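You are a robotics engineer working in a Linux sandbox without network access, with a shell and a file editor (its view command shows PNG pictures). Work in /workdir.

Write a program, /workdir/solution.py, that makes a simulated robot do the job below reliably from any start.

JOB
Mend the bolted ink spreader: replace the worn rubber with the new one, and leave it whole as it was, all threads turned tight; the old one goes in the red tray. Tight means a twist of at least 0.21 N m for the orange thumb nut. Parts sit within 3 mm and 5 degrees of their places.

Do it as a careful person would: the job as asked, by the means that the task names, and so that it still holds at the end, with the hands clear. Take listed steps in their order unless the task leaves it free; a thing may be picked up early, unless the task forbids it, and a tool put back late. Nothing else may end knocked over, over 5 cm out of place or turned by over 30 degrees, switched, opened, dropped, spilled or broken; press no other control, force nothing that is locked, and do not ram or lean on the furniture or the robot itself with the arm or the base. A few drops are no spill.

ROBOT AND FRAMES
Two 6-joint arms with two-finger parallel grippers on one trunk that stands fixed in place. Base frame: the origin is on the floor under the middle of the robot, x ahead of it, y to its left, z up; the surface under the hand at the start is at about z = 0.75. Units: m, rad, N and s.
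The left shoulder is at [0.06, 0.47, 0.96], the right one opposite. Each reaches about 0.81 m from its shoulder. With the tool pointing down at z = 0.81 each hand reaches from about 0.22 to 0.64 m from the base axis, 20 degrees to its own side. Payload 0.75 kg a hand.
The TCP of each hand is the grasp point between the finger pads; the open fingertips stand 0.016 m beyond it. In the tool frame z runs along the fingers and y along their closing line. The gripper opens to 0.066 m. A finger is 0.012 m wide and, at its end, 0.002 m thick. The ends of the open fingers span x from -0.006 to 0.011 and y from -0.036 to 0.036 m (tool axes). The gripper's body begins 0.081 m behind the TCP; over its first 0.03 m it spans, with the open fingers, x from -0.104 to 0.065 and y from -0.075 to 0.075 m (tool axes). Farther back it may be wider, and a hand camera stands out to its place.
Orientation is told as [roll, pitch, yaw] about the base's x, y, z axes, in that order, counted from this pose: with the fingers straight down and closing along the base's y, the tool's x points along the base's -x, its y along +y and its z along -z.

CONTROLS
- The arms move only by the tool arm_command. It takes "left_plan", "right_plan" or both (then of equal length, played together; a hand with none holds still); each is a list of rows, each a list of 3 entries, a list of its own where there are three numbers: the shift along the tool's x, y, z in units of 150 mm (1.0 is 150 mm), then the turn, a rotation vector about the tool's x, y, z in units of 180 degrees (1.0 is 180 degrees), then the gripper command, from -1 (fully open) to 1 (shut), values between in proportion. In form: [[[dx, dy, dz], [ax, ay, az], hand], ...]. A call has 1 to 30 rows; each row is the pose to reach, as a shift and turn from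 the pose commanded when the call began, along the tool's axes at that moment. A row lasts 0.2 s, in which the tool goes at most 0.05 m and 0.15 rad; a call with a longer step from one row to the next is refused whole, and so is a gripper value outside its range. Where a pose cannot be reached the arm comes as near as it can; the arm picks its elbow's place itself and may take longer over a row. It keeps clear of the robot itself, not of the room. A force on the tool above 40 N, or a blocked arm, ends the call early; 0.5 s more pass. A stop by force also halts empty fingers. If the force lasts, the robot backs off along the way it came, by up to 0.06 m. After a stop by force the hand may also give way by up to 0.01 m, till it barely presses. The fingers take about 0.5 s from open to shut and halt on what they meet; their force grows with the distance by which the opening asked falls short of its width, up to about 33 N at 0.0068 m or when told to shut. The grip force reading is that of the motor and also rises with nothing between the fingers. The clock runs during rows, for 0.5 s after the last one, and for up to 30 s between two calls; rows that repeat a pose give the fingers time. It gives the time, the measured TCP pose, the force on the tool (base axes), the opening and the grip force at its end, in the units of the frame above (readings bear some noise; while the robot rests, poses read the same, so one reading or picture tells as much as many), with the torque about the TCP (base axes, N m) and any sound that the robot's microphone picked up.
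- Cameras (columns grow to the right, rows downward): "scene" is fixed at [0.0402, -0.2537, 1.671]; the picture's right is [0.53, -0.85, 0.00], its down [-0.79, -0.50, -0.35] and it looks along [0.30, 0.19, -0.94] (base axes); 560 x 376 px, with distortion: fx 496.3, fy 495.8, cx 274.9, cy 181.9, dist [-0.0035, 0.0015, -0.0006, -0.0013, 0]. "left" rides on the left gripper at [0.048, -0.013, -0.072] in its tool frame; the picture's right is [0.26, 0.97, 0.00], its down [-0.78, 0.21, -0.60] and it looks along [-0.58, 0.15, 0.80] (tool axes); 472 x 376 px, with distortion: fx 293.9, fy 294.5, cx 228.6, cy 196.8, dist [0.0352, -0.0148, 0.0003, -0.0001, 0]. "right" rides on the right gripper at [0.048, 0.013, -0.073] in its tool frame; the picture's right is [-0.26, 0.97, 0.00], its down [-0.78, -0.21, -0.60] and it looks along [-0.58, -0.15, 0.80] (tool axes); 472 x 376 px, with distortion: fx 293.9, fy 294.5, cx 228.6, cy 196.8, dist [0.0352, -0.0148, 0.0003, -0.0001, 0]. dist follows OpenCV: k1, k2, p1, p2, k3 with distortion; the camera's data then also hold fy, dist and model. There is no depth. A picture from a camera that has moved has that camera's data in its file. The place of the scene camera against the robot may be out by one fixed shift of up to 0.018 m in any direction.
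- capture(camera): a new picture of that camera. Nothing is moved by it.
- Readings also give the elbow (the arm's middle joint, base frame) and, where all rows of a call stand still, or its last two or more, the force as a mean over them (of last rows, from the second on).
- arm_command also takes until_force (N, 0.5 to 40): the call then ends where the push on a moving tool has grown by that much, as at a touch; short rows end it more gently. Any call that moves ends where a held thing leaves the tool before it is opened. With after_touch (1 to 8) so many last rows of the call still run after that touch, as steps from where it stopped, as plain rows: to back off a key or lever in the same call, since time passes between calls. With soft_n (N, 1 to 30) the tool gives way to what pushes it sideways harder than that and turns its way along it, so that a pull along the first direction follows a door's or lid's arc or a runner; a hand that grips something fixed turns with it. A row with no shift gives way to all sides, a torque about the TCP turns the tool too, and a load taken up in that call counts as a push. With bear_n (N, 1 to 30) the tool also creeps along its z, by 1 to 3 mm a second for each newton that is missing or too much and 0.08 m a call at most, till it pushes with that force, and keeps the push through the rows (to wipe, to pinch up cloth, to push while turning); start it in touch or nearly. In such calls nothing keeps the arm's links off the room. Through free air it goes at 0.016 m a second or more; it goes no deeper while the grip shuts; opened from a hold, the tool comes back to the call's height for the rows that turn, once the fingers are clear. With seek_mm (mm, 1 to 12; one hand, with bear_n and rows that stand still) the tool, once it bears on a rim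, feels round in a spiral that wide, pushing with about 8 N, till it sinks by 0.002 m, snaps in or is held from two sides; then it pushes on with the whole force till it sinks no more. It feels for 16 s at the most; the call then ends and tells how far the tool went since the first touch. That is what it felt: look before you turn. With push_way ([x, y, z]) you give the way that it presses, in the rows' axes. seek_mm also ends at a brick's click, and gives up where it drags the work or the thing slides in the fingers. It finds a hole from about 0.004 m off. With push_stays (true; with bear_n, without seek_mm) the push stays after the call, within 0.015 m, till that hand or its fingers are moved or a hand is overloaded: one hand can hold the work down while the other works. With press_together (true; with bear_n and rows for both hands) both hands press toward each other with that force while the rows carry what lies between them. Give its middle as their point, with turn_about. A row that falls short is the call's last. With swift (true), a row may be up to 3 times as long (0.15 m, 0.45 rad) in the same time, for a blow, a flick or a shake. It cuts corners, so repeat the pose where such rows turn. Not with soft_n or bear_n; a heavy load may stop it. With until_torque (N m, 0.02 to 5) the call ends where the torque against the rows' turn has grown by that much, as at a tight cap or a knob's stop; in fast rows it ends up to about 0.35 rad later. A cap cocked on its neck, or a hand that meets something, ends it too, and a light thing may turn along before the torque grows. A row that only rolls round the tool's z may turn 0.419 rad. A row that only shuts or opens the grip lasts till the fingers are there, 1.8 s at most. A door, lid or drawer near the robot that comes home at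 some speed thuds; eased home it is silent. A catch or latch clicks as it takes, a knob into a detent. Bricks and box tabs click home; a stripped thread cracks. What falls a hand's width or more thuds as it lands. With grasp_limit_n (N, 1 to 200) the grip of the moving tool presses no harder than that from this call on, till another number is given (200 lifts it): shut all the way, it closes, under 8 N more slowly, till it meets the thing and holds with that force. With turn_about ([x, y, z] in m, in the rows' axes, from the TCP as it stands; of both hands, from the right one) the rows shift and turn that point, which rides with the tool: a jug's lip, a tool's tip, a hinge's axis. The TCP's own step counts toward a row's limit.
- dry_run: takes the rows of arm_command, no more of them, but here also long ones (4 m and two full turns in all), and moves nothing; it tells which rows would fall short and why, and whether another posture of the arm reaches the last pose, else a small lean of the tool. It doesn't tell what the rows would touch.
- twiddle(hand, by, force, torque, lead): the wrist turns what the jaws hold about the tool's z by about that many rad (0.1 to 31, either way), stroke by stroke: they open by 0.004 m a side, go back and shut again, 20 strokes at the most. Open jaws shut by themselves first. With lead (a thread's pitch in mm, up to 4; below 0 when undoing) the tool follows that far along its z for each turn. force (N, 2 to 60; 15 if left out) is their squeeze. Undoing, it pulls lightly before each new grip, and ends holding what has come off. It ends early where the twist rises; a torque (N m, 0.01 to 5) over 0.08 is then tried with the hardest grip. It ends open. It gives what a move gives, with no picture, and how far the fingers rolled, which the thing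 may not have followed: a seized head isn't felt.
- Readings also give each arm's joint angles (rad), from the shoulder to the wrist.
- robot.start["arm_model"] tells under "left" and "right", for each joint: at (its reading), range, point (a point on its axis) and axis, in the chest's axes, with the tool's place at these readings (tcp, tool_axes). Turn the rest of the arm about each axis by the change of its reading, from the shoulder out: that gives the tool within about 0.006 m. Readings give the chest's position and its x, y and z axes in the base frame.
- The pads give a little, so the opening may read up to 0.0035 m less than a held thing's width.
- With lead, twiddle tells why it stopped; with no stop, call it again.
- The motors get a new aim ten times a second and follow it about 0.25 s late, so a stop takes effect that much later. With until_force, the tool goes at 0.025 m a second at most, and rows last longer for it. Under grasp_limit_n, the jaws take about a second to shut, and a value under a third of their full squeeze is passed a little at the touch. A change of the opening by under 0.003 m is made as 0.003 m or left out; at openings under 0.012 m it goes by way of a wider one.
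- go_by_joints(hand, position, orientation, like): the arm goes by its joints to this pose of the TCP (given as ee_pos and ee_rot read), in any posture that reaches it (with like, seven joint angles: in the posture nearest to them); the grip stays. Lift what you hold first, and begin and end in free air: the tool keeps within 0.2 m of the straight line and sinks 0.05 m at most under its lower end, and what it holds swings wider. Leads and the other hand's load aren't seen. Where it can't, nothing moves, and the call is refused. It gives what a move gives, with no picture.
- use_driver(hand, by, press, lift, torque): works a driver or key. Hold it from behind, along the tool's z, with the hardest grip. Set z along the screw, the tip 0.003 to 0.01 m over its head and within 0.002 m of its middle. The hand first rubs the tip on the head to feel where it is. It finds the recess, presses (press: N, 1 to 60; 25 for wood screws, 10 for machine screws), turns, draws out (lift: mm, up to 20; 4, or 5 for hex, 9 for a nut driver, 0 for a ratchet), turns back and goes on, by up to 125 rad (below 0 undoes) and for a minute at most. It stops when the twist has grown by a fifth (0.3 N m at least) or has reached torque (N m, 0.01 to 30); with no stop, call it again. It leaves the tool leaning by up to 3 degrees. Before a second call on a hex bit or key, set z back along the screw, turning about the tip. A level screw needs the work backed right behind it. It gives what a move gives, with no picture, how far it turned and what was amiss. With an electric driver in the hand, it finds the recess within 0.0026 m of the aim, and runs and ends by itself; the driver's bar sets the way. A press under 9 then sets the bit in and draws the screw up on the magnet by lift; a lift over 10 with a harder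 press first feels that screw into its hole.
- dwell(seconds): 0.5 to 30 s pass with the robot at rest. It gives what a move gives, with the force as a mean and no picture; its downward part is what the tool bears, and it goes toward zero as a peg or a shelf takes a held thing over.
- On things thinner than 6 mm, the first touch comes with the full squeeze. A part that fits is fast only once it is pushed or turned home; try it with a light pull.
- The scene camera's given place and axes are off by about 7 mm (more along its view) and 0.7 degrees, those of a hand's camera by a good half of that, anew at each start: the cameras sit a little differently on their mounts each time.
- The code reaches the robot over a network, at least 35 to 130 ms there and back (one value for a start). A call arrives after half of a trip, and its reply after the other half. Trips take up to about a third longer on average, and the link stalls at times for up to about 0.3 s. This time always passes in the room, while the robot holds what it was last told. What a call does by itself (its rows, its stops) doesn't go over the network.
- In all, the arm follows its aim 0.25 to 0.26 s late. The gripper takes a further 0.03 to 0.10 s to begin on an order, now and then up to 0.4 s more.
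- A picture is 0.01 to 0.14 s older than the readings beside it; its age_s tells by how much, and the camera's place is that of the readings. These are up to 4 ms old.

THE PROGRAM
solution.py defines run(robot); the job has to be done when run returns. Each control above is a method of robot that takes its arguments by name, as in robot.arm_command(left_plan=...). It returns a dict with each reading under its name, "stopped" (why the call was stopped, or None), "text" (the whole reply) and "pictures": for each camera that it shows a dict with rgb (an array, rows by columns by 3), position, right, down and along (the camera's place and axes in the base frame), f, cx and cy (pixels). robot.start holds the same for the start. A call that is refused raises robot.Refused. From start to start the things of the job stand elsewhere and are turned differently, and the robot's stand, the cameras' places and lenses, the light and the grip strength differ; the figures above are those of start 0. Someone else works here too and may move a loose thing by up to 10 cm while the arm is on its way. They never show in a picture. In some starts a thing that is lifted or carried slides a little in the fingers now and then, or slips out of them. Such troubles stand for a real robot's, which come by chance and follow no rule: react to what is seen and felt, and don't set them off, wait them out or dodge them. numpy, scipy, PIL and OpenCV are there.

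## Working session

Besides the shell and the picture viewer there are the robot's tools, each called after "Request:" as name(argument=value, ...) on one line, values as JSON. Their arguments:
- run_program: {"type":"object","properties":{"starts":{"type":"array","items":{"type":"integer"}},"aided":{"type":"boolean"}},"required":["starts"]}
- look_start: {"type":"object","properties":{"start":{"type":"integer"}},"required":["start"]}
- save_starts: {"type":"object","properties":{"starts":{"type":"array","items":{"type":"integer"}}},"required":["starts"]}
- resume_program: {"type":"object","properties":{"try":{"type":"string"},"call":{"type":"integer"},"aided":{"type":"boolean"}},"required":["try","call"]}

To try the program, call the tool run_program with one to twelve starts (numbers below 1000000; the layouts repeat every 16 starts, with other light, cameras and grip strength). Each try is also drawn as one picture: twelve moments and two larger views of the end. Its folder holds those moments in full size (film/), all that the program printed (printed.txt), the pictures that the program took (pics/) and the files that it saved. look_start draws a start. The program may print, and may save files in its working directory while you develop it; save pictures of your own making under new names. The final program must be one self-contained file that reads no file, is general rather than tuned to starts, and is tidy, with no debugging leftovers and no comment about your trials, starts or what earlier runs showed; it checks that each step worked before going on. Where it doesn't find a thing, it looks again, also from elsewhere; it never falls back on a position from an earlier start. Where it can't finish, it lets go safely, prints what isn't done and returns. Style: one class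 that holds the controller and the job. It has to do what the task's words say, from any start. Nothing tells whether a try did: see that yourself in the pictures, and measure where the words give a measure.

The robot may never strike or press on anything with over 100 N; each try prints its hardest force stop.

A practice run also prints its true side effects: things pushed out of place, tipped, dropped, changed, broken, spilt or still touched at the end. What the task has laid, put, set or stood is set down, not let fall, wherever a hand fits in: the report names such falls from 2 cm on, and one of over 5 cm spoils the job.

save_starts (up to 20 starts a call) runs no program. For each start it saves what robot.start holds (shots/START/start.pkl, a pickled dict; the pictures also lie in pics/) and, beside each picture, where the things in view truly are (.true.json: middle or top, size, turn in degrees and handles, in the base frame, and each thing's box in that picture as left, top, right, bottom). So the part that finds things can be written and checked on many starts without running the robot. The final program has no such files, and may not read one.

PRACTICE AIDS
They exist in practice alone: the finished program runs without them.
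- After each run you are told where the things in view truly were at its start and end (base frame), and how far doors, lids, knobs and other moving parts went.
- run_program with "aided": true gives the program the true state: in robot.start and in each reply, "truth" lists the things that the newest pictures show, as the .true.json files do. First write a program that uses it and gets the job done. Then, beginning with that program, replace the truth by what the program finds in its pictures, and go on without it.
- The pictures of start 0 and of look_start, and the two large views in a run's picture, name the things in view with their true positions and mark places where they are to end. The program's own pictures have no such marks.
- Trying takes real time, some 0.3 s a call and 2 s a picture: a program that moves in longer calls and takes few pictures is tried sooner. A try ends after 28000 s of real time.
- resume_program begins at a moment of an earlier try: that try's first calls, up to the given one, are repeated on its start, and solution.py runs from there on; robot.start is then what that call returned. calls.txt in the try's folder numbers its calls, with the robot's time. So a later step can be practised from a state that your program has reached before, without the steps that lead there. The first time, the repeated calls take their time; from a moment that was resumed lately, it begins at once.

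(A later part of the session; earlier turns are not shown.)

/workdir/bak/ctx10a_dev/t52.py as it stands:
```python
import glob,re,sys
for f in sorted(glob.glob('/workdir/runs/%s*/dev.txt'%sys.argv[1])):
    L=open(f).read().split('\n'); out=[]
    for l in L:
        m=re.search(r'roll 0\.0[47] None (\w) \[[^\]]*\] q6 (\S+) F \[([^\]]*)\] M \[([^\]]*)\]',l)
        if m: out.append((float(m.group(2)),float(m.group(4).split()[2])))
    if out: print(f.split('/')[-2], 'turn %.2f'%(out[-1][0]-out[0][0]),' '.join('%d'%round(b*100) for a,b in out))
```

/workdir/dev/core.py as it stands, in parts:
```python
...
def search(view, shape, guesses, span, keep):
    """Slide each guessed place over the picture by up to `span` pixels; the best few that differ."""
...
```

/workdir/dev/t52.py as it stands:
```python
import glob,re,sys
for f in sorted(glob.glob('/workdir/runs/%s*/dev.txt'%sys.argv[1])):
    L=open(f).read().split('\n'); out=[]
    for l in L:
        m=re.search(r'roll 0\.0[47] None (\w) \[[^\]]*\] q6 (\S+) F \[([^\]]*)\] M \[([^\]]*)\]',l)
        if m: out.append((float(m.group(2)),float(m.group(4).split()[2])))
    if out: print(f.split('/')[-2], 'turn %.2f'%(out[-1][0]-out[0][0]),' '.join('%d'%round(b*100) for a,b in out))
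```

```bash
cd /workdir/runs; for s in 143 135 139 132 148 151 155 159 144 146 154 158; do echo "=== $s"; python3 - <<EOF
import re
L=[l for l in open('041_start$s/dev.txt').read().split('\n') if 'joints allow' not in l or 'STOP: stopped' in l]
i3=next(i for i,l in enumerate(L) if 'MARK s03' in l)
print('  unscrew:',' | '.join('%s M%s'%(' '.join(m.group(1).split()),m.group(2).split()[2]) for l in L[:i3] for m in [re.search(r'roll -5.50 None \w \[([^\]]*)\].* M \[([^\]]*)\]',l)] if m))
hold=None
for i,l in enumerate(L):
    m=re.search(r'held thumb nut \S+ \S+ \[([^\]]*)\]',l)
    if m: hold=[float(a) for a in m.group(1).split()]
    if 'bear +1' in l and 'creep' in L[i-1]:
        z=float(re.search(r'\w \[([^\]]*)\] q6',l).group(1).split()[2])
        print('  under push: %.1f'%(z-hold[2]),'hold',hold)
        for k in L[i:i+5]: print('     ',k[:140]) if re.search('roll|START|bear',k) and 'arm_command' not in k else None
EOF
done
```

```text
=== 143
  unscrew: -0.33 -0.12 66.08 M-0.02 | 1.71 1.05 67.52 M-0.01 | 0.86 0.82 68.41 M-0.03 | -0.07 0.38 66.03 M-0.04 | -0.08 0.22 64.8 M-0.05 | -0.01 0.62 66.17 M-0.02 | 0.37 0.94 70.43 M-0.01
  under push: 50.6 hold [-0.67, 0.02, 19.34]
      [280 534s] bear +1 r [-0.82 -0.47 69.97] q6 0.12 F [-5.4 -7.5  9.7] M [ 0.14 -0.07  0.02] w 26.7 15.1
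=== 135
  unscrew: 0.78 -1.98 65.89 M-0.02 | -0.9 2.34 62.71 M-0.02 | -0.11 0.51 66.17 M-0.05 | 0.2 0.51 66.66 M-0.07 | -0.58 0.9 64.77 M-0.03 | 0.69 -0.47 67.99 M-0.05 | 0.76 -0.22 69.38 M-0.04
  under push: 50.2 hold [0.93, -0.02, 19.09]
      [272 527s] bear +1 l [ 0.34 -0.19 69.27] q6 -2.42 F [-5.4  6.7  7.3] M [-0.1  -0.06  0.  ] w 27.2 12.8
      [273 528s] roll -0.33 None l [ 0.14 -0.42 69.29] q6 -2.74 F [ 0.2  0.  10.5] M [ 0.09  0.13 -0.01] w 27.2 12.8
      [274 531s] roll 5.50 None l [-0.03 -0.48 67.81] q6 2.74 F [-3.   3.8  4.4] M [-0.09 -0.1   0.07] w 27.2 13.5
      [275 533s] bear -1 l [-0.34 -0.28 68.08] q6 2.75 F [-0.2  0.8  0.9] M [-0.07 -0.04  0.01] w 27.2 13.0
      [275 533s] START_NUT True [ 0.43 -0.52 48.98]
=== 139
  unscrew: -0.42 -0.66 65.98 M-0.02 | 0.71 -0.08 66.59 M-0.03 | 0.1 -0.52 66.83 M-0.04 | 1.08 -0.23 67.48 M-0.05 | 0.59 0.04 68.58 M-0.02 | -0.52 -0.5 67.22 M-0.05 | 0.48 0.33 69.39 M-0.04
  under push: 52.7 hold [0.15, 0.13, 20.89]
      [416 742s] bear +1 r [ 1.47  3.44 73.57] q6 2.32 F [-2.3 -2.6 12.2] M [-0.07  0.12 -0.02] w 27.0 15.5
=== 132
  unscrew: 0.42 -0.54 65.26 M0. | 0.58 -0.21 65.95 M-0.03 | 0.3 -0.48 66.29 M-0.04 | 0.47 -0.4 66.65 M-0.02 | -0.02 -0.33 66.79 M-0.05 | 0.01 -0.33 66.98 M-0.06 | 0.31 0.08 67.41 M-0.05
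  under push: 52.1 hold [-0.05, -0.1, 19.74]
      [260 482s] bear +1 r [ 2.    0.09 71.88] q6 0.15 F [-2.7 -3.6 12.1] M [-0.04  0.1   0.02] w 27.2 12.5
      [261 484s] roll -2.90 None r [ 1.34 -0.84 65.44] q6 -2.74 F [-3.2 -4.   5.5] M [ 0.12 -0.1   0.  ] w 25.4 14.4
      [262 487s] roll 5.50 None r [ 0.33  0.22 65.1 ] q6 2.74 F [1.3 1.  7.9] M [-0.05  0.05 -0.01] w 25.4 15.5
      [263 489s] bear -1 r [-0.11  0.1  64.92] q6 2.75 F [ 4.1  5.1 -0.2] M [-0.05  0.02 -0.01] w 25.4 14.5
      [263 489s] START_NUT True [-0.49  0.4  45.18]
=== 148
  unscrew: -0.99 -0.73 63.18 M-0.04 | -0.12 -0.79 66.86 M-0.05 | 1.27 0.55 66.3 M-0.08 | -1.11 -0.42 65.18 M-0.02 | 0.08 -0.05 67.89 M-0.01 | 1.91 0.93 69.03 M-0.02 | 0.12 0.06 66.29 M-0.03
  under push: 49.7 hold [-1.26, -0.11, 20.95]
      [289 542s] bear +1 r [-0.26 -0.75 70.69] q6 0.18 F [-3.  -4.8  7.7] M [-0.01  0.03  0.  ] w 26.8 15.5
=== 151
  unscrew: 0.19 0.04 66.77 M-0.02 | 0.18 0.77 67.58 M-0.08 | 0.2 -0.19 65.99 M-0.05 | 0.18 -0.82 66.04 M-0.04 | 0.45 -0.72 69.49 M-0.02 | 0.49 -1.49 70.46 M-0.05 | 0.35 -1.06 68.26 M-0.03
  under push: 53.0 hold [0.51, -0.08, 20.47]
      [259 466s] bear +1 l [ 2.2  -1.8  73.47] q6 -2.42 F [-3.9  4.9 14.8] M [0.07 0.13 0.  ] w 27.0 16.1
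      [260 467s] roll -0.33 None l [ 2.87 -1.92 72.99] q6 -2.74 F [-2.9  4.4 12.1] M [ 0.    0.   -0.02] w 27.0 16.0
      [261 468s] bear -1 l [ 2.72 -1.76 73.24] q6 -2.75 F [-3.5  3.6  3.5] M [-0.07 -0.08 -0.01] w 27.0 15.6
      [261 468s] START_NUT False [ 3.09 -2.25 52.77]
  under push: 49.5 hold [0.0, 0.08, 19.64]
      [285 502s] bear +1 l [-1.28  0.72 69.15] q6 -2.44 F [-3.9  3.6  6.7] M [ 0.01  0.   -0.04] w 26.8 15.4
      [286 504s] roll -0.31 None l [-1.37  0.84 67.33] q6 -2.73 F [-3.7  4.8  6.6] M [-0.07  0.04 -0.23] w 25.2 14.8
      [287 507s] roll 5.50 None l [-0.99  0.77 65.08] q6 2.74 F [ 0.4 -3.8 11.8] M [0.07 0.18 0.03] w 25.2 14.8
      [288 508s] bear -1 l [-1.28  1.04 65.61] q6 2.75 F [ 0.3 -0.7 -2.1] M [-0.23 -0.06  0.05] w 25.2 14.4
      [288 508s] START_NUT True [-1.07  0.19 45.98]
=== 155
  unscrew: 0.7 0.05 66.83 M-0.05 | 0.24 -0.08 65.42 M-0.06 | 0.82 0.69 68.48 M-0.04 | 0.4 0.67 66.72 M-0.04 | 0.17 0.61 67.52 M-0.03 | 0.91 0.42 69.38 M-0.05 | 0.59 0.39 70.48 M-0.06
  under push: 50.4 hold [0.51, -0.05, 20.27]
      [256 448s] bear +1 r [-0.05  0.55 70.63] q6 2.32 F [-5.8 -6.5 13.2] M [0.03 0.1  0.02] w 27.2 12.1
=== 159
  unscrew: 0.26 0.09 65.82 M-0.06 | 0.04 0.32 65.52 M0. | 0.06 0.3 65.66 M-0.01 | -0.52 0.15 66. M-0.02 | -0.01 0.65 67.14 M-0.02 | -0.24 0.55 67.04 M-0.04 | -0.53 0.06 67.28 M-0.03
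  under push: 50.0 hold [-0.73, 0.08, 18.86]
      [251 472s] bear +1 r [-0.78 -1.83 68.9 ] q6 0.12 F [-6.8 -8.5  9.6] M [ 0.06 -0.11  0.04] w 25.7 15.4
=== 144
  unscrew: 0.38 1.01 66.66 M-0.02 | -0.42 0.53 65.55 M-0.04 | 0.54 0.58 66.31 M0.01 | 0.1 0.46 65.48 M-0.04 | -0.54 -0.11 67.3 M-0.04 | 0.37 1.02 67.53 M-0.06 | 0.1 0.95 67.2 M-0.02
  under push: 48.2 hold [-0.81, 0.04, 20.01]
      [239 433s] bear +1 r [ 1.43 -0.81 68.21] q6 -0.76 F [-6.2 -5.6 14. ] M [-0.12  0.2   0.02] w 26.6 15.6
=== 146
  unscrew: 0.77 0.34 65.98 M-0.02 | 0.78 0.63 65.61 M-0.04 | 0.25 0.77 64.78 M0. | 0.44 0.76 67.24 M-0.05 | 0.11 0.51 66.48 M-0.1 | 0.23 0.22 67.23 M-0.06 | -0.38 0.78 67.94 M-0.05
  under push: 49.9 hold [-1.01, 0.03, 20.8]
      [240 449s] bear +1 r [ 0.13 -0.89 70.73] q6 0.20 F [-5.4 -7.9 10.8] M [ 0.04 -0.03  0.01] w 26.9 15.9
=== 154
  unscrew: 1.34 0.31 65.84 M-0.02 | 1.37 0.4 66.13 M-0.05 | 2.14 0.76 66.54 M-0.02 | 1.85 0.63 65.77 M-0.03 | 1.75 0.36 67.46 M0.02 | 2. 0.57 67.61 M-0.08 | 1.61 0.62 67.26 M-0.04
  under push: 50.2 hold [-0.18, 0.08, 19.2]
      [277 528s] bear +1 r [ 2.26  1.22 69.39] q6 2.26 F [-6.7 -3.6 13.5] M [-0.14  0.26  0.  ] w 27.4 12.3
      [278 532s] roll -5.01 None r [ 2.57  0.2  62.52] q6 -2.74 F [-0.4 -0.4  2.8] M [-0.02  0.1  -0.02] w 25.2 12.8
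      [279 535s] roll 5.50 None r [ 1.23  1.58 61.04] q6 2.74 F [-0.9 -0.9  2.8] M [0.02 0.19 0.03] w 25.2 12.6
      [280 536s] bear -1 r [ 1.24  1.52 61.09] q6 2.74 F [ 1.9  2.1 -3.9] M [-0.01  0.04  0.05] w 25.2 12.6
      [280 536s] START_NUT True [ 1.    1.   41.89]
=== 158
  unscrew: 1.71 -0.04 65.78 M-0.11 | 0.78 -0.09 65.68 M-0.04 | 0.54 0.01 64.84 M-0.07 | 0.45 0.24 66.72 M-0.09 | 0.69 0.28 66.12 M-0.04 | 1.19 0.21 66.56 M-0.08 | 1.4 0.72 68.7 M-0.02
  under push: 46.4 hold [-1.11, -0.04, 18.96]
      [276 490s] bear +1 r [ 0.28 -2.   65.39] q6 -0.73 F [-0.9 -2.7  9.3] M [-0.09  0.05  0.07] w 26.4 10.9
```

```bash
cd /workdir/dev; python3 t52.py 041; grep -v "joints allow a turn about the tool's z of: \[[^/]*$" ../runs/041_start135/dev.txt | grep -B58 -A30 "does not get tight" | cut -c1-150
```

```text
041_start132 turn 0.74 8 7 12 17 18 19 17 25 39 40 39 32 38 38 47
041_start135 turn 0.71 7 7 4 5 1 3 5 1 5 1 4 3 5 6 4 3 2 3 2 2 4 3 2 5 3 2 3 3 5 1 5 6 5 9 14 13 25 31 22 30 23 21 21 24 61
041_start139 turn 0.48 2 13 12 21 21 29 46 31 43 38
041_start143 turn 0.61 19 14 15 11 11 24 43 34 22 15 44 43
041_start144 turn 1.24 8 10 7 10 15 9 11 11 13 13 19 29 29 36 23 22 29 39 36 30 36 40 42
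041_start146 turn 0.20 31 36 36 34 39 41 40
041_start148 turn 0.90 9 9 15 20 25 26 30 38 30 38 34 40 38 35 21 33 42 38 33 41 49
041_start151 turn 0.68 36 7 23 5 34 17 22 26 16 31 48 29 47 28 43 52
041_start154 turn 1.46 9 3 8 7 2 3 10 8 3 9 10 12 8 12 14 23 25 26 29 35 40 38 37 40 44
041_start155 turn 1.18 0 6 7 4 7 6 5 6 13 11 10 14 20 18 22 22 23 32 51
041_start158 turn 1.46 3 5 6 5 5 4 8 7 12 5 8 3 7 7 14 11 21 26 22 33 30 35 36 41 47
041_start159 turn 0.34 24 25 30 21 34 40 43
[303 582s] settle x0 l [ 0.26 -0.79  1.03 -1.45 -3.18  0.  ] q6 -2.74 F [ 2.   0.1 -0.6] M [-0.02 -0.05 -0.02] w 40.0 0.0
[304 584s] shut l [ 0.71 -1.35 67.81] q6 -2.75 F [ 4.6 -6.3  1.2] M [0.1  0.08 0.02] w 27.2 12.8
[305 585s] bear +1 l [ 0.54 -1.35 67.55] q6 -2.74 F [-4.3  5.6  7.8] M [-0.11 -0.1  -0.02] w 27.2 12.5
[306 588s] roll 5.50 None l [ 0.88 -1.42 66.51] q6 2.75 F [ 1.1 -1.2  6.3] M [-0.04 -0.09  0.07] w 27.2 12.4
[307 589s] bear -1 l [-0.24 -0.01 67.92] q6 2.75 F [ 0.4 -0.9  0.1] M [0.04 0.09 0.05] w 27.2 12.7
[309 594s] roll -5.50 None l [-0.59 -0.69 66.91] q6 -2.74 F [-3.7  3.2 -1. ] M [-0.07 -0.07  0.  ] w 40.0 0.1
[309 594s] settle x0 l [-0.8  -0.32  0.34 -1.1   0.64 -0.  ] q6 -2.74 F [-3.7  3.2 -1. ] M [-0.07 -0.07  0.  ] w 40.0 0.1
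[310 597s] shut l [-0.13 -0.65 68.07] q6 -2.75 F [-1.2  0.6  0.3] M [-0.01 -0.02  0.04] w 26.8 15.9
[311 598s] bear +1 l [ 0.06 -0.91 67.75] q6 -2.75 F [-1.3  1.4  8.6] M [ 0.08  0.16 -0.01] w 26.8 15.8
[312 604s] roll 5.50 None l [ 1.66 -1.57 66.73] q6 2.75 F [-3.3  3.4  6. ] M [-0.13 -0.01  0.05] w 26.8 15.5
[313 605s] bear -1 l [ 1.7  -1.36 67.  ] q6 2.75 F [ 5.3 -7.2  3.2] M [0.13 0.12 0.05] w 26.8 15.3
[315 610s] roll -5.50 None l [ 0.87  0.26 64.07] q6 -2.74 F [ 4.5 -4.4 -1.9] M [ 0.    0.06 -0.01] w 39.8 0.1
[319 616s] settle x4 l [-0.19  0.3  -4.35  2.94  1.8   3.75] q6 -2.75 F [ 0.1 -1.  -0.3] M [-0.03  0.02  0.  ] w 39.8 0.0
[320 618s] shut l [-0.05 -0.08 62.53] q6 -2.75 F [ 1.1 -2.  -0.3] M [-0.04  0.03  0.02] w 27.2 12.9
[321 619s] bear +1 l [ 0.12 -0.33 61.86] q6 -2.75 F [-4.8  5.3  5.8] M [-0.03 -0.1   0.  ] w 27.2 12.6
[322 625s] arm_command {'until_torque': 0.1} STOP: stopped in row 26 (left hand): the torque grew by the amount asked; the commanded pose is now the m
[322 625s] roll 5.50 stopped in row 26 (left hand): the torque grew by the amount asked; the commanded pose is now the measured one l [-0.73 -1.47 60.
[324 628s] move [-0. -0. 86.] l [-0.53  1.8  -8.35 10.23  4.11  2.57] q6 2.06 F [-1.9  1.7 -2.6] M [-0.05 -0.03 -0.04] w 43.8 0.0
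[325 630s] move [-0. -0. 86.] l [ 1.22 -1.8   8.15 -9.97 -7.33 -1.33] q6 2.07 F [-4.3  5.4 -0.5] M [-0.07 -0.1   0.02] w 43.8 0.0
[326 631s] move [ 0. -0. 89.] l [ 0.61 -0.21 -2.55  0.64 -0.19 -0.7 ] q6 2.07 F [ 3.  -1.8 -0.3] M [-0.03 -0.04 -0.01] w 43.8 0.0
[327 631s]   sight thumb nut 0.89 0.89 1.00 [ 0.73 -1.06 45.1 ] [ 0.17  0.3  54.24] err [ 0.78 -0.06  0.09] tilt 0
[329 634s] roll -1.57 None l [-0.64 -0.08 84.89] q6 0.50 F [-2.   1.7 -0.5] M [-0.03 -0.05 -0.01] w 39.8 0.1
[330 636s] move [ 1. -1. 67.] l [-0.74  0.89 -0.41  0.78 -0.77  0.84] q6 0.50 F [ 0.2 -0.3 -1. ] M [0.04 0.04 0.01] w 39.8 0.1
[332 638s] settle x2 l [-0.89  0.39  0.06  2.76  2.44  1.23] q6 0.50 F [-4.4  5.1  0.3] M [-0.03 -0.06  0.  ] w 39.8 0.1
[333 640s] shut l [-0.09 -0.63 66.63] q6 0.50 F [-3.5  4.9  0.3] M [-0.03 -0.02 -0.01] w 26.4 33.4
[334 641s] bear +1 l [-0.11 -0.76 66.43] q6 0.50 F [-5.9  6.5  9.1] M [-0.13 -0.15  0.02] w 26.4 33.5
[335 642s] roll 0.07 None l [ 0.07 -0.87 66.4 ] q6 0.57 F [-0.7  1.2 11.2] M [0.09 0.11 0.07] w 26.4 33.5
[336 643s] roll 0.07 None l [ 0.15 -0.78 66.2 ] q6 0.63 F [ 0.1  1.7 11.4] M [0.14 0.15 0.07] w 26.4 33.5
[337 643s] roll 0.07 None l [ 0.22 -0.79 66.23] q6 0.70 F [-1.   2.1 12. ] M [0.18 0.2  0.04] w 26.4 33.1
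[338 644s] roll 0.07 None l [ 0.4  -0.74 66.27] q6 0.77 F [-1.5  0.8 11.6] M [0.1  0.19 0.05] w 26.4 33.3
[339 645s] roll 0.07 None l [ 0.38 -0.77 66.56] q6 0.84 F [-7.7  7.9  9.7] M [0.03 0.08 0.01] w 26.4 32.6
[340 646s] roll 0.07 None l [ 0.58 -0.67 66.38] q6 0.91 F [-5.3  7.2  9.3] M [0.02 0.07 0.03] w 26.4 32.9
[341 647s] roll 0.07 None l [ 0.66 -0.67 66.31] q6 0.98 F [ 0.1  1.3 11.7] M [0.2  0.15 0.05] w 26.4 33.2
[342 647s] roll 0.07 None l [ 0.8  -0.64 66.38] q6 1.05 F [-4.1  3.1 11.5] M [0.1  0.16 0.01] w 26.4 33.4
[343 648s] roll 0.07 None l [ 0.89 -0.8  66.26] q6 1.12 F [-0.1 -1.  12.9] M [0.13 0.2  0.05] w 26.4 33.4
[344 649s] roll 0.07 None l [ 0.91 -0.61 66.38] q6 1.19 F [ 0.2 -0.6 13. ] M [0.21 0.2  0.01] w 26.4 32.8
[345 650s] roll 0.07 None l [ 1.09 -0.72 66.28] q6 1.26 F [-0.8 -0.2 12. ] M [0.15 0.12 0.04] w 26.4 33.1
[346 651s] roll 0.07 None l [ 1.09 -0.96 66.21] q6 1.33 F [-0.6 -0.2 12.5] M [0.21 0.2  0.03] w 26.2 33.3
[347 652s] roll 0.07 None l [ 1.01 -0.68 66.15] q6 1.40 F [-1.1 -0.2  9. ] M [-0.03  0.03  0.05] w 26.2 33.1
[348 652s] roll 0.07 None l [ 1.14 -0.92 66.19] q6 1.47 F [ 1.9 -2.1 13.6] M [0.3  0.25 0.06] w 26.2 32.8
[349 653s] roll 0.07 None l [ 1.16 -0.83 66.32] q6 1.55 F [-6.7  6.4  8.3] M [-0.13 -0.13  0.04] w 26.2 33.1
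[350 654s] roll 0.07 None l [ 1.28 -0.99 66.05] q6 1.61 F [ 1.9 -2.4 14.4] M [0.22 0.29 0.03] w 26.2 33.3
[351 655s] roll 0.07 None l [ 1.13 -1.04 66.1 ] q6 1.68 F [-5.   5.8  8.1] M [-0.06 -0.17  0.02] w 26.2 33.1
[352 656s] roll 0.07 None l [ 1.28 -1.04 66.16] q6 1.75 F [-3.7  5.6  7.8] M [-0.06 -0.12  0.03] w 26.2 32.5
[353 656s] roll 0.07 None l [ 1.09 -1.1  66.05] q6 1.82 F [-4.4  4.4  8.6] M [-0.03 -0.17  0.02] w 26.2 33.4
[354 657s] roll 0.07 None l [ 1.16 -1.   66.04] q6 1.90 F [-3.9  5.7  7.7] M [ 0.01 -0.1   0.02] w 26.2 32.7
[355 658s] roll 0.07 None l [ 1.27 -1.2  66.12] q6 1.96 F [-6.5  6.6  6.8] M [-0.21 -0.16  0.04] w 26.2 33.4
[356 659s] roll 0.07 None l [ 1.51 -1.22 66.01] q6 2.03 F [ 1.8 -1.2 12.6] M [0.14 0.13 0.03] w 26.2 32.7
[357 660s] roll 0.07 None l [ 1.61 -1.27 66.18] q6 2.10 F [ 2.  -2.8 13.1] M [0.25 0.2  0.02] w 26.2 33.5
[358 660s] roll 0.07 None l [ 1.38 -1.32 66.19] q6 2.17 F [-5.1  5.7  7.3] M [-0.15 -0.13  0.05] w 26.2 32.7
[359 661s] roll 0.07 None l [ 1.33 -1.23 66.  ] q6 2.24 F [-4.4  4.2  6.9] M [-0.15 -0.14  0.03] w 26.2 32.7
[360 662s] roll 0.07 None l [ 1.39 -1.26 65.98] q6 2.31 F [-3.4  3.3  6. ] M [-0.13 -0.15  0.02] w 26.2 32.9
[361 663s] roll 0.07 None l [ 1.36 -1.31 66.  ] q6 2.38 F [-4.   3.6  6.2] M [-0.15 -0.13  0.03] w 26.2 32.4
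[362 664s] roll 0.07 None l [ 1.3  -1.6  65.96] q6 2.45 F [-4.8  4.9  6.1] M [-0.09 -0.1   0.03] w 26.2 32.7
[363 665s] roll 0.07 None l [ 1.49 -1.7  65.97] q6 2.53 F [ 1.6 -3.  11.7] M [0.25 0.13 0.05] w 26.2 33.2
[364 666s] roll 0.07 None l [ 1.43 -1.65 66.06] q6 2.59 F [-4.3  5.2  7.2] M [-0.01 -0.17  0.01] w 26.2 32.9
[365 666s] roll 0.07 None l [ 1.44 -1.69 66.14] q6 2.66 F [-1.1  0.2  6.8] M [ 0.1  -0.11  0.05] w 26.2 32.9
[366 667s] roll 0.07 None l [ 1.34 -1.73 66.12] q6 2.73 F [-1.6  1.4  6.8] M [ 0.13 -0.16  0.06] w 26.2 32.7
[366 667s] TROUBLE the thumb nut does not get tight
[369 671s] move [ 0. -0. 86.] l [-2.07  2.09 -8.35 14.43 15.09  1.28] q6 2.74 F [-3.5  4.1 -1.4] M [-0.04 -0.06  0.02] w 40.2 0.1
[370 673s] move [ 0. -0. 86.] l [-0.23  0.7  -2.27  2.89  2.23  0.62] q6 2.74 F [-3.2  3.2 -0.3] M [-0.09 -0.06  0.02] w 40.2 0.0
[372 682s] move [-25. -16. 145.] l [ 0.63  0.49 -0.17 -2.65 -2.54  0.5 ] q6 -1.43 F [-1.6  1.3  0. ] M [-0.06 -0.03 -0.03] w 40.2 0.1
[373 682s]   sight thumb nut 0.87 0.87 1.00 [ 0.36 -0.15 44.8 ] [-0.96 -0.71 59.22] err [0.22 0.91 0.8 ] tilt 0
[375 686s] move [ 0. -0. 89.] l [-0.06  0.71  0.63  1.29  0.65  0.41] q6 -1.38 F [ 2.6 -1.7 -0.1] M [ 0.04  0.05 -0.01] w 44.2 0.0
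[376 686s]   sight thumb nut 0.87 0.87 1.00 [ 0.22 -0.97 45.08] [-0.62 -0.32 59.34] err [0.14 0.08 1.08] tilt 0
[378 689s] roll -1.37 None l [ 0.84 -0.48 91.85] q6 -2.75 F [ 3.  -3.6  0.4] M [0.03 0.05 0.04] w 40.2 0.1
[379 691s] move [ 0. -1. 67.] l [-2.79  0.43 -4.08  9.41  7.78  0.78] q6 -2.75 F [-2.8  2.8 -1.4] M [-0.03 -0.04 -0.01] w 40.2 0.0
[383 696s] settle x4 l [ 0.8  -0.55  0.24 -1.51 -2.09  1.13] q6 -2.75 F [ 3.3 -4.9 -0.4] M [0.01 0.06 0.  ] w 40.2 0.0
[384 698s] shut l [ 0.9  -1.61 66.87] q6 -2.75 F [ 2.9 -2.3 -0.3] M [-0.04 -0.04 -0.01] w 26.8 12.4
[385 700s] bear +1 l [ 0.89 -1.26 66.34] q6 -2.74 F [-3.2  3.7  4.5] M [-0.09 -0.16  0.03] w 26.6 12.1
[386 705s] arm_command {'until_torque': 0.1} STOP: stopped in row 24 (left hand): the torque grew by the amount asked; the commanded pose is now the m
[386 705s] roll 5.50 stopped in row 24 (left hand): the torque grew by the amount asked; the commanded pose is now the measured one l [ 2.79  2.06 65.
[388 708s] move [ 2.  2. 86.] l [-0.39  0.49 -6.    2.88  3.07  0.3 ] q6 1.61 F [ 1.5 -1.7 -0.6] M [-0.06 -0.07 -0.02] w 43.6 0.0
[389 710s] move [ 0. -1. 89.] l [ 0.23 -0.57  1.26 -2.57 -3.3  -2.95] q6 1.60 F [ 4.9 -4.8  0.4] M [0.06 0.03 0.  ] w 43.6 0.0
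[390 710s]   sight thumb nut 0.92 0.92 1.00 [ 0.13 -0.33 44.19] [ 0.08  0.47 29.93] err [ 0.2  -0.33  0.19] tilt 0
[392 712s] roll -1.10 None l [ 0.46 -1.58 91.73] q6 0.51 F [ 3.3 -3.3  0. ] M [0.04 0.08 0.  ] w 39.6 0.2
[393 714s] move [ 0. -0. 67.] l [-0.99 -1.25  0.29 -1.02  2.4   4.66] q6 0.50 F [ 2.7 -3.2 -1.1] M [0.03 0.06 0.  ] w 39.6 0.1
[394 716s] settle x1 l [-0.57 -0.6   0.65 -0.68  2.83  3.33] q6 0.50 F [ 1.7 -1.8 -0.3] M [0.1  0.05 0.05] w 39.6 0.1
[395 717s] shut l [-0.29 -0.81 67.28] q6 0.51 F [ 0.   0.7 -0.9] M [-0.03  0.06 -0.05] w 26.0 33.0
[396 718s] bear +1 l [-0.04 -0.87 66.77] q6 0.51 F [ 1.2 -0.2 10.7] M [ 0.03  0.23 -0.01] w 26.0 32.9
[397 719s] roll 0.07 None l [-0.04 -0.69 66.57] q6 0.57 F [ 2.  -1.6 12.7] M [0.11 0.19 0.05] w 25.6 32.5
[398 720s] roll 0.07 None l [ 0.03 -0.75 66.75] q6 0.63 F [-0.7  1.3 11.4] M [-0.03  0.    0.09] w 25.6 32.8
[399 721s] roll 0.07 None l [-0.02 -0.29 66.49] q6 0.70 F [-3.6  3.   6.7] M [0.07 0.17 0.14] w 25.2 32.7
[400 722s] roll 0.07 None l [ 0.2  -0.46 66.42] q6 0.77 F [ 1.3 -1.  11.7] M [0.14 0.23 0.13] w 25.2 32.7
[401 723s] roll 0.07 None l [ 0.12 -0.71 66.27] q6 0.82 F [-1.1  0.2  6.4] M [0.14 0.12 0.25] w 25.0 33.2
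[402 724s] roll 0.07 None l [ 0.03 -0.73 66.41] q6 0.88 F [-5.4  6.   8. ] M [-0.12  0.06  0.31] w 24.8 32.4
[403 724s] roll 0.04 None l [ 0.11 -0.74 66.47] q6 0.93 F [-2.9  3.1  5.9] M [-0.12 -0.24  0.22] w 24.8 33.1
[404 725s] roll 0.04 None l [ 0.24 -0.98 66.34] q6 0.95 F [-1.2  1.4  8.9] M [0.15 0.12 0.3 ] w 24.8 33.1
[405 726s] roll 0.07 None l [ 0.06 -0.61 66.39] q6 1.04 F [-1.9  1.4  9. ] M [-0.03 -0.05  0.23] w 24.8 33.0
```

```bash
cd /workdir/runs; grep -v "joints allow a turn about the tool's z of: \[[^/]*$" 041_start139/dev.txt | awk '/MARK s07/{f=1} /MARK s09/{f=0} f' | grep -v "move \[" | cut -c1-170; grep BEARINGS 041_start139/dev.txt
```

```text
[149 295s] MARK s07
[152 304s]   sight new rubber 0.90 0.85 1.00 [ 44.66 204.83  16.07] [   2.25    7.22 -160.34] err [-0.4  -0.58  0.55] tilt 5
[152 304s] PLAN new rubber -> spreader None
[152 304s] PLAN new rubber -> clamp bar ('left', array([ 0. ,  3. , 17.5]), array([ 0.,  0., -1.]), array([-0., -1.,  0.]))
[154 309s]   sight new rubber 0.92 0.78 1.00 [ 45.5  204.95  15.58] [   2.81    7.28 -160.22] err [ 0.42 -0.47  0.06] tilt 5
[156 313s] settle x0 l [ 0.89 -0.82 -1.57 -2.78 -4.08 -1.57] q6 0.53 F [ 3.6 -3.2  0.2] M [0.05 0.04 0.  ] w 62.0 0.1
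[159 317s] settle x2 l [ 0.28  0.47 -0.74 -1.14 -2.46  0.82] q6 0.52 F [ 0.1  0.7 -0.7] M [-0.03 -0.12 -0.03] w 62.0 0.2
[160 317s]   sight new rubber 0.97 0.68 1.00 [ 45.57 204.51  15.94] [   2.6     7.19 -160.28] err [ 0.5  -0.9   0.42] tilt 5
[161 319s] shut l [ 46.26 200.6   31.89] q6 0.52 F [ 3.2 -3.3  0.4] M [0.1  0.08 0.01] w 43.7 33.0
[163 322s]   held new rubber 0.93 0.60 [ 2.15  0.02 16.47] up [  0.08   0.62 -57.3 ] err [ 0.73 -0.69  0.27] tilt 5
[165 325s]   held new rubber 0.96 0.62 [ 2.    0.05 16.61] up [  0.13   0.28 -57.3 ] err [ 0.4  -0.36 -0.62] tilt 1
[165 325s]   sight clamp bar 0.92 0.33 1.00 [-98.08  23.3   -0.86] [-0.25 -1.    0.32] err [ 1.83  0.32 -0.86] tilt 0
[168 331s] settle x1 l [ 0.03 -0.57 -0.32 -6.05 -3.41  0.43] q6 0.51 F [-0.1  0.9 -0.6] M [-0.01 -0.03 -0.02] w 43.7 33.2
[172 337s]   sight new rubber 0.96 0.67 1.00 [-97.78  22.25  11.02] [   0.14    0.04 -179.6 ] err [0.21 0.24 1.52] tilt 0
[172 337s] PLAN new rubber -> spreader ('right', array([-0. , -3. , 17.5]), array([ 0.,  0., -1.]), array([0., 1., 0.]))
[175 346s]   sight spreader 0.95 0.95 0.96 [ 0.41 -0.04 -0.19] [-0.19 -0.29 -0.21] err [-0.76 -1.04  0.27] tilt 0
[177 349s]   sight new rubber 0.94 0.80 1.00 [-97.85  23.94   9.26] [ -0.27   0.13 180.  ] err [ 0.14  1.95 -0.24] tilt 0
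[180 354s] settle x1 r [ 0.94  0.04 -0.26 -1.49  1.91  3.46] q6 -0.65 F [ 1.4  2.7 -1.4] M [-0.04 -0.07  0.01] w 61.7 0.2
[182 357s] settle x1 r [-0.4  -0.21 -0.75  0.    0.49 -5.46] q6 -0.64 F [-2.5 -2.8  0.3] M [ 0.08 -0.08  0.04] w 61.7 0.1
[183 357s]   sight new rubber 0.96 0.67 1.00 [-97.81  23.99   9.08] [   0.25    0.03 -179.95] err [ 0.18  1.99 -0.42] tilt 0
[184 359s] shut r [-97.57  27.26  26.3 ] q6 -0.64 F [ 1.7  3.3 -0.2] M [-0.14  0.05  0.01] w 43.7 32.7
[186 362s]   held new rubber 0.94 0.60 [ 2.68 -0.02 17.21] up [  0.08  -0.14 -57.3 ] err [ 0.11  1.72 -1.65] tilt 0
[189 370s]   held new rubber 0.94 0.60 [ 2.78  0.   17.12] up [  0.13  -0.19 -57.3 ] err [-1.16  1.26  0.26] tilt 0
[189 370s]   sight spreader 0.83 0.42 1.00 [ 0.32  2.02 -0.25] [-0.01  0.07 -0.11] err [-0.64  0.97  0.01] tilt 0
[192 376s] settle x1 r [-0.09 -0.23 -0.45  1.36  1.63  0.04] q6 2.34 F [ 1.4  1.1 -0.8] M [-0.13  0.09 -0.02] w 43.7 32.4
[196 381s]    trace (0.4 0.2 32.8) (-0.2 1.0 30.5) (0.2 1.5 30.5) (0.3 1.4 30.4)
[196 381s] creep [-11.  -1.  40.] None r [ 0.34  1.41 30.35  7.   -4.56 -5.92] q6 2.35 F [2.  1.6 9.9] M [-0.14  0.03 -0.05] w 43.7 32.9
[196 381s] TROUBLE the new rubber does not get down to its place on the spreader
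[198 384s]    trace (-1.0 -0.0 -2.3)
[198 384s] creep [-9.  1. 73.] None r [-1.01 -0.   -2.29 -0.35  0.25  2.05] q6 2.35 F [1.4 1.  3.8] M [-0.11  0.06 -0.02] w 43.7 32.5
[202 389s]   held new rubber 0.94 0.60 [ 2.75 -0.01 17.15] up [  0.11  -0.04 -57.3 ] err [-0.83  1.5   0.25] tilt 0
[202 389s]   sight spreader 0.82 0.43 1.00 [ 0.11  2.22 -0.03] [ 0.01  0.12 -0.05] err [-0.82  1.19  0.21] tilt 0
[206 397s] settle x2 r [-0.03 -0.09  0.98  1.25 -1.83 -1.56] q6 2.35 F [-0.5 -1.2 -1.6] M [ 0.06 -0.02 -0.02] w 43.7 32.4
[210 403s]    trace (0.5 0.0 34.0) (0.5 0.1 30.3) (1.0 1.2 30.1) (1.0 1.1 30.4)
[210 403s] creep [-11.  -1.  41.] None r [ 1.04  1.1  30.39  8.15 -5.37 -0.51] q6 2.34 F [1.9 1.4 7.7] M [-0.07  0.07 -0.04] w 43.7 32.6
[210 403s] TROUBLE the new rubber does not get down to its place on the spreader
[212 405s]    trace (-1.4 -0.2 -2.6)
[212 405s] creep [-9.  1. 74.] None r [-1.35 -0.22 -2.64 -2.36  2.44  4.6 ] q6 2.34 F [-3.8 -3.2  0.6] M [ 0.09 -0.1  -0.02] w 43.7 32.3
[216 411s]   held new rubber 0.96 0.62 [ 2.69 -0.01 17.2 ] up [  0.21  -0.05 -57.3 ] err [-0.64  1.7  -0.38] tilt 0
[216 411s]   sight spreader 0.84 0.48 1.00 [ 0.48  2.14 -0.27] [ 0.08  0.13 -0.14] err [-0.44  1.02 -0.04] tilt 0
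[220 418s] settle x2 r [ 0.36 -0.17 -0.44 -1.23 -1.3  -2.19] q6 2.35 F [ 1.4  1.7 -0.5] M [-0.04  0.04  0.  ] w 43.7 32.0
[225 426s]    trace (0.4 -0.2 33.6) (1.3 0.4 31.0) (0.1 0.8 30.3) (0.2 1.3 30.4) (0.2 1.4 30.2)
[225 426s] creep [-10.  -1.  40.] None r [ 0.18  1.4  30.22  6.38 -2.85 -1.16] q6 2.35 F [2.2 1.1 8.7] M [-0.1   0.01 -0.06] w 43.7 33.0
[225 426s] TROUBLE the new rubber does not get down to its place on the spreader
[227 428s]    trace (0.0 0.5 -2.8)
[227 428s] creep [-9.  1. 73.] None r [ 0.02  0.49 -2.79  1.57 -1.15  7.15] q6 2.34 F [0.4 1.  2.3] M [-0.05 -0.03  0.04] w 43.7 32.5
[233 438s] settle x2 r [-0.99  1.38  0.77 -0.85 -2.1  -2.18] q6 2.50 F [ 1.2  1.  -1.4] M [-0.04  0.08  0.  ] w 43.7 32.7
[238 447s]   sight new rubber 0.91 0.91 1.00 [-98.37  23.02   9.93] [-0.15 -0.78  0.24] err [-0.44  2.03  0.43] tilt 0
[238 447s] PLAN new rubber -> spreader ('right', array([-0. , -3. , 17.5]), array([ 0.,  0., -1.]), array([0., 1., 0.]))
[240 450s]   sight spreader 0.88 0.88 1.00 [ 0.25  0.74 -0.78] [-0.15  0.1  -0.09] err [-0.69 -0.23 -0.54] tilt 0
[242 454s]   sight new rubber 0.96 0.76 1.00 [-97.45  22.68   8.76] [-0.27 -0.56  0.38] err [ 0.51  1.7  -0.74] tilt 0
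[244 458s] settle x0 r [ 0.77 -0.75  0.46  1.6  -1.06 -2.62] q6 2.48 F [-1.4 -1.4 -0.4] M [ 0.01 -0.02  0.01] w 61.7 0.0
[246 461s] settle x1 r [ 0.23  0.61  0.04 -2.27  1.48 -4.5 ] q6 2.49 F [-1.7 -2.7 -0.4] M [ 0.13 -0.06  0.01] w 61.7 0.0
[247 461s]   sight new rubber 0.97 0.68 1.00 [-97.51  22.96   9.  ] [-0.15 -0.29  0.29] err [ 0.47  1.97 -0.5 ] tilt 0
[248 462s] shut r [-97.34  20.63  26.64] q6 2.49 F [-2.1 -2.6  0.5] M [0.14 0.   0.  ] w 43.7 33.1
[250 465s]   held new rubber 0.93 0.60 [ 2.63  0.02 17.29] up [ -0.23  -0.43 -57.3 ] err [-0.36  2.75 -0.54] tilt 0
[252 467s]   held new rubber 0.94 0.60 [ 2.55  0.01 17.35] up [ -0.22  -0.29 -57.3 ] err [-0.1   1.31 -0.42] tilt 1
[252 467s]   sight spreader 0.86 0.45 1.00 [ 0.67  2.02 -0.17] [ 0.03  0.13 -0.05] err [-0.26  0.97  0.06] tilt 0
[262 484s] settle x8 r [-0.02  0.16 -0.74  1.59 -1.32 -3.06] q6 2.35 F [ 0.2 -0.6 -0.7] M [ 0.06 -0.08 -0.01] w 43.7 32.7
[272 498s]    trace (-0.2 0.1 32.4) (0.4 0.6 30.1) (0.1 -0.5 24.7) (1.1 -0.1 21.9) (0.1 -0.5 17.5) (0.2 -0.5 14.5) (0.5 -0.1 9.5) (-0.1 -0.4 6.4) (-0.3 -0.6 2.6) (0.5 -0.
[272 498s] creep [-10.  -0.  41.] None r [ 0.51 -0.6   1.53  2.63 -2.09 -1.19] q6 2.34 F [-2.2 -1.9  1. ] M [-0.04 -0.12 -0.04] w 43.7 32.8
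[275 501s]   sight new rubber 0.90 0.62 1.00 [-9.7   1.91 24.74] [-0.21 -0.51 -0.05] err [ 0.26 -0.07  0.24] tilt 0
[275 501s] MARK s08
[275 501s] PLAN clamp bar -> spreader ('right', array([-0. , -3. , 17.5]), array([ 0.,  0., -1.]), array([0., 1., 0.]))
[277 505s]   sight spreader 0.76 0.71 1.00 [2.59 2.29 0.87] [ 0.19 -1.54  0.26] err [0.69 1.32 1.99] tilt 0
[279 508s]   sight clamp bar 0.95 0.73 1.00 [-98.5   25.79  -0.61] [-0.08 -0.24 -0.18] err [ 0.48  2.8  -0.61] tilt 0
[282 513s] settle x1 r [-0.15  1.49  1.14  1.09 -2.55  3.64] q6 2.49 F [0.6 2.1 0. ] M [-0.11  0.01  0.03] w 39.7 0.1
[285 518s] settle x2 r [-0.21  0.87  0.66  0.37 -1.47  3.36] q6 2.49 F [ 1.1  1.9 -1.5] M [-0.1   0.04 -0.04] w 39.7 0.0
[286 518s]   sight clamp bar 0.96 0.73 1.00 [-98.21  25.63  -1.36] [-0.23 -0.19 -0.19] err [ 0.78  2.65 -1.36] tilt 0
[287 520s] shut r [-99.12  23.87  17.58] q6 2.49 F [-1.3 -1.   1. ] M [ 0.04 -0.09  0.02] w 23.6 33.0
[289 523s]   held clamp bar 0.94 0.65 [ 1.67 -0.08 19.12] up [  0.22   0.17 -57.3 ] err [ 0.31  2.62 -0.64] tilt 0
[291 525s]   held clamp bar 0.92 0.63 [ 1.69 -0.05 19.06] up [  0.27   0.29 -57.3 ] err [-0.8   1.95  0.27] tilt 1
[291 525s]   sight spreader 0.74 0.36 1.00 [ 1.17  2.13 -0.43] [ 0.12 -0.35  0.27] err [-0.03  1.21  0.05] tilt 0
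[294 530s] settle x1 r [ 0.02  0.15 -0.09  0.45  0.26 -0.29] q6 2.32 F [-0.1 -1.  -2.1] M [ 0.06 -0.12 -0.01] w 23.6 33.0
[298 536s]    trace (0.3 0.5 25.1) (0.6 0.7 21.6) (1.0 1.0 21.5) (1.2 1.1 21.7)
[298 536s] creep [ 1.  0. 51.] None r [ 1.18  1.14 21.69  8.27 -8.07 -0.77] q6 2.32 F [-1.4 -2.2  4.3] M [0.02 0.03 0.03] w 23.6 32.7
[298 536s] TROUBLE the clamp bar does not get down to its place on the spreader
[300 539s]    trace (-0.8 0.4 -2.2)
[300 539s] creep [ 3.  1. 75.] None r [-0.82  0.45 -2.25 -0.32  1.32  0.11] q6 2.32 F [-5.6 -5.6  2.5] M [ 0.11 -0.06  0.  ] w 23.6 33.3
[304 544s]   held clamp bar 0.92 0.63 [ 1.7  -0.04 19.03] up [  0.25   0.33 -57.3 ] err [ 0.04  1.27 -0.57] tilt 1
[304 544s]   sight spreader 0.75 0.37 1.00 [ 1.65  2.26 -0.28] [ 0.29 -0.66  0.22] err [0.27 1.21 0.37] tilt 0
[311 556s] settle x5 r [-0.21  0.06 -0.08 -0.2   5.24 -1.29] q6 2.33 F [ 0.6  0.4 -0.6] M [-0.05  0.07 -0.05] w 23.6 33.3
[316 563s]    trace (-0.3 -1.5 19.8) (-0.8 -0.4 21.2) (0.3 -0.2 21.1) (0.7 0.1 21.1) (0.8 -0.2 20.9)
[316 563s] creep [ 1.  0. 51.] None r [ 0.84 -0.2  20.91  3.15 -3.12  0.28] q6 2.32 F [-1.6 -2.2  5.3] M [-0.05  0.14 -0.01] w 23.6 32.4
[316 563s] TROUBLE the clamp bar does not get down to its place on the spreader
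[318 565s]    trace (0.2 1.4 -0.3)
[318 565s] creep [ 3. -0. 75.] None r [ 0.25  1.45 -0.32  3.76 -3.69  0.45] q6 2.32 F [-4.5 -5.1 -0.7] M [ 0.05 -0.06  0.02] w 23.6 32.8
[322 571s]   held clamp bar 0.92 0.63 [ 1.69 -0.06 19.07] up [  0.3    0.37 -57.3 ] err [-0.71  1.44 -0.56] tilt 1
[322 571s]   sight spreader 0.76 0.37 1.00 [ 2.09  2.49 -0.25] [ 0.43 -0.94  0.2 ] err [0.54 1.34 0.56] tilt 0
[324 575s] settle x0 r [-0.32 -0.15  0.07  1.2   1.31 -0.36] q6 2.33 F [ 1.3  0.9 -0.3] M [-0.1   0.05 -0.02] w 23.6 33.0
[328 580s]    trace (0.1 0.6 24.1) (0.3 0.3 21.4) (1.0 1.0 21.3) (0.7 1.0 21.4)
[328 580s] creep [ 1.  0. 51.] None r [ 0.72  1.05 21.4   8.98 -7.77  2.97] q6 2.32 F [2.  3.  7.4] M [-0.02  0.12  0.04] w 23.6 32.9
[328 580s] TROUBLE the clamp bar does not get down to its place on the spreader
[330 583s]    trace (-1.4 -0.2 -2.5)
[330 583s] creep [ 3.  1. 75.] None r [-1.36 -0.21 -2.52 -2.42  3.14  0.52] q6 2.32 F [-2.1 -2.6  2.6] M [ 0.1  -0.1  -0.01] w 23.6 32.8
[334 591s] settle x0 r [ 0.49 -0.9  -0.07  1.5   1.43 -1.21] q6 2.49 F [-1.  -0.9 -0.9] M [ 0.06 -0.08 -0.01] w 23.6 33.1
[339 598s]   sight clamp bar 0.93 0.91 1.00 [-99.14  24.82  -0.75] [ 0.01  0.82 -0.09] err [-0.07  1.82 -0.75] tilt 0
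[339 598s] PLAN clamp bar -> spreader ('right', array([-0. , -3. , 17.5]), array([ 0.,  0., -1.]), array([0., 1., 0.]))
[342 611s]   sight spreader 0.78 0.72 1.00 [2.95 1.61 0.5 ] [ 0.65 -0.73 -0.16] err [1.52 0.15 1.19] tilt 0
[345 623s]   sight clamp bar 0.95 0.78 1.00 [-99.    25.39  -0.48] [ 0.   0.2 -0.2] err [ 0.01  2.39 -0.48] tilt 0
[347 626s] settle x0 r [ 0.67  0.75  1.51 -1.92  3.71 -0.62] q6 2.49 F [0.2 0.7 0.1] M [-0.03 -0.08  0.03] w 39.7 0.2
[349 630s] settle x1 r [ 0.18 -0.74 -0.19  1.55  0.21  3.07] q6 2.48 F [-0.7 -2.1 -0.2] M [ 0.04 -0.09  0.03] w 39.7 0.1
[350 630s]   sight clamp bar 0.96 0.69 1.00 [-98.76  25.13  -1.19] [-0.19  0.11 -0.24] err [ 0.25  2.15 -1.19] tilt 0
[351 631s] shut r [-98.66  21.65  17.22] q6 2.49 F [-0.6 -2.5 -0.2] M [ 0.13 -0.09  0.  ] w 23.6 33.4
[353 634s]   held clamp bar 0.92 0.59 [ 3.34 -0.01 18.27] up [  0.33  -0.36 -57.3 ] err [-0.2   2.47 -1.13] tilt 0
[355 637s]   held clamp bar 0.91 0.58 [ 3.33 -0.06 18.37] up [  0.49  -0.39 -57.3 ] err [-0.65  0.77 -0.6 ] tilt 0
[355 637s]   sight spreader 0.68 0.26 1.00 [0.48 1.25 0.07] [-0.02 -0.26  0.7 ] err [-0.68  0.64  0.51] tilt 0
[360 645s] settle x3 r [ 0.14  0.13  0.16 -0.44 -0.83  0.6 ] q6 2.30 F [-1.  -0.5 -1. ] M [-0.01 -0.02  0.02] w 23.6 32.7
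[366 654s]    trace (-1.0 -1.0 17.6) (-1.3 -1.7 16.4) (-0.1 -0.5 22.5) (-0.5 -0.4 20.2) (1.4 0.9 20.9) (1.2 0.6 20.7)
[366 654s] creep [ 0. -2. 51.] None r [ 1.19  0.65 20.75  3.93 -5.47  2.82] q6 2.30 F [-4.3 -4.1 -0.8] M [ 0.06 -0.08  0.  ] w 23.6 33.2
[366 654s] TROUBLE the clamp bar does not get down to its place on the spreader
[368 657s]    trace (0.4 1.6 1.5)
[368 657s] creep [ 3. -2. 75.] None r [ 0.44  1.63  1.48  3.95 -4.95  1.86] q6 2.30 F [0.4 1.  0.3] M [-0.13  0.07  0.  ] w 23.6 32.9
[372 662s]   held clamp bar 0.91 0.58 [ 3.35 -0.05 18.31] up [  0.45  -0.33 -57.3 ] err [-0.34  0.24 -0.31] tilt 1
[372 662s]   sight spreader 0.65 0.25 1.00 [0.69 1.58 0.04] [ 0.06 -0.5   0.62] err [0.39 0.88 0.6 ] tilt 0
[377 671s] settle x3 r [-0.09  0.27  0.63  3.32  0.17  5.2 ] q6 2.30 F [2.5 4.  0.6] M [-0.1   0.1  -0.01] w 23.6 33.0
[384 681s]    trace (-0.7 -0.4 18.8) (-0.3 0.0 16.8) (0.2 0.0 15.5) (0.0 -0.1 11.5) (-0.2 -0.4 7.3) (-0.0 -0.4 3.1) (0.1 -0.1 1.0)
[384 681s] creep [ 0. -2. 51.] None r [ 0.07 -0.13  1.01  1.14 -1.15  0.1 ] q6 2.31 F [3.  2.3 2.1] M [-0.26  0.15 -0.05] w 23.6 33.5
[387 684s]   sight clamp bar 0.92 0.66 1.00 [ 0.78  1.43 33.97] [-0.21 -0.37  0.54] err [-0.25  0.45 -0.03] tilt 0
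[7 24s] BEARINGS left offsets [ -0.    -1.07  -4.67 -19.5  -22.69  -9.84] fingers 0.91 S [463.31 -56.09 751.88] -0.4
[15 50s] BEARINGS right offsets [  0.     9.23 -31.61  59.58 -52.77  13.78] fingers 0.93 S [463.76 -47.55 751.49] -2.1
```

```bash
cd /workdir/runs; for d in 01[7-9]_* 02*_* 03[0-5]_* 041_*; do f=$d/printed.txt; [ -f $f ] || continue; r=$(grep -c "rubber does not get down" $f); b=$(grep -c "bar does not get down" $f); n=$(grep -c "nut does not get down" $f); echo -n "$d:$r/$b/$n "; done | tr ' ' '\n' | grep -v ":0/0/0" | tr '\n' ' '; echo; ls -d 01[7-9]_* 02*_* 03[0-5]_* 041_* | wc -l
```

```text
025_start44:0/16/0 029_start115:0/0/1 029_start119:1/3/1 031_start114:0/1/0 033_start123:0/0/1 033_start127:0/0/1 034_start135:0/1/0 041_start139:3/4/0 041_start151:0/0/1 
98
```

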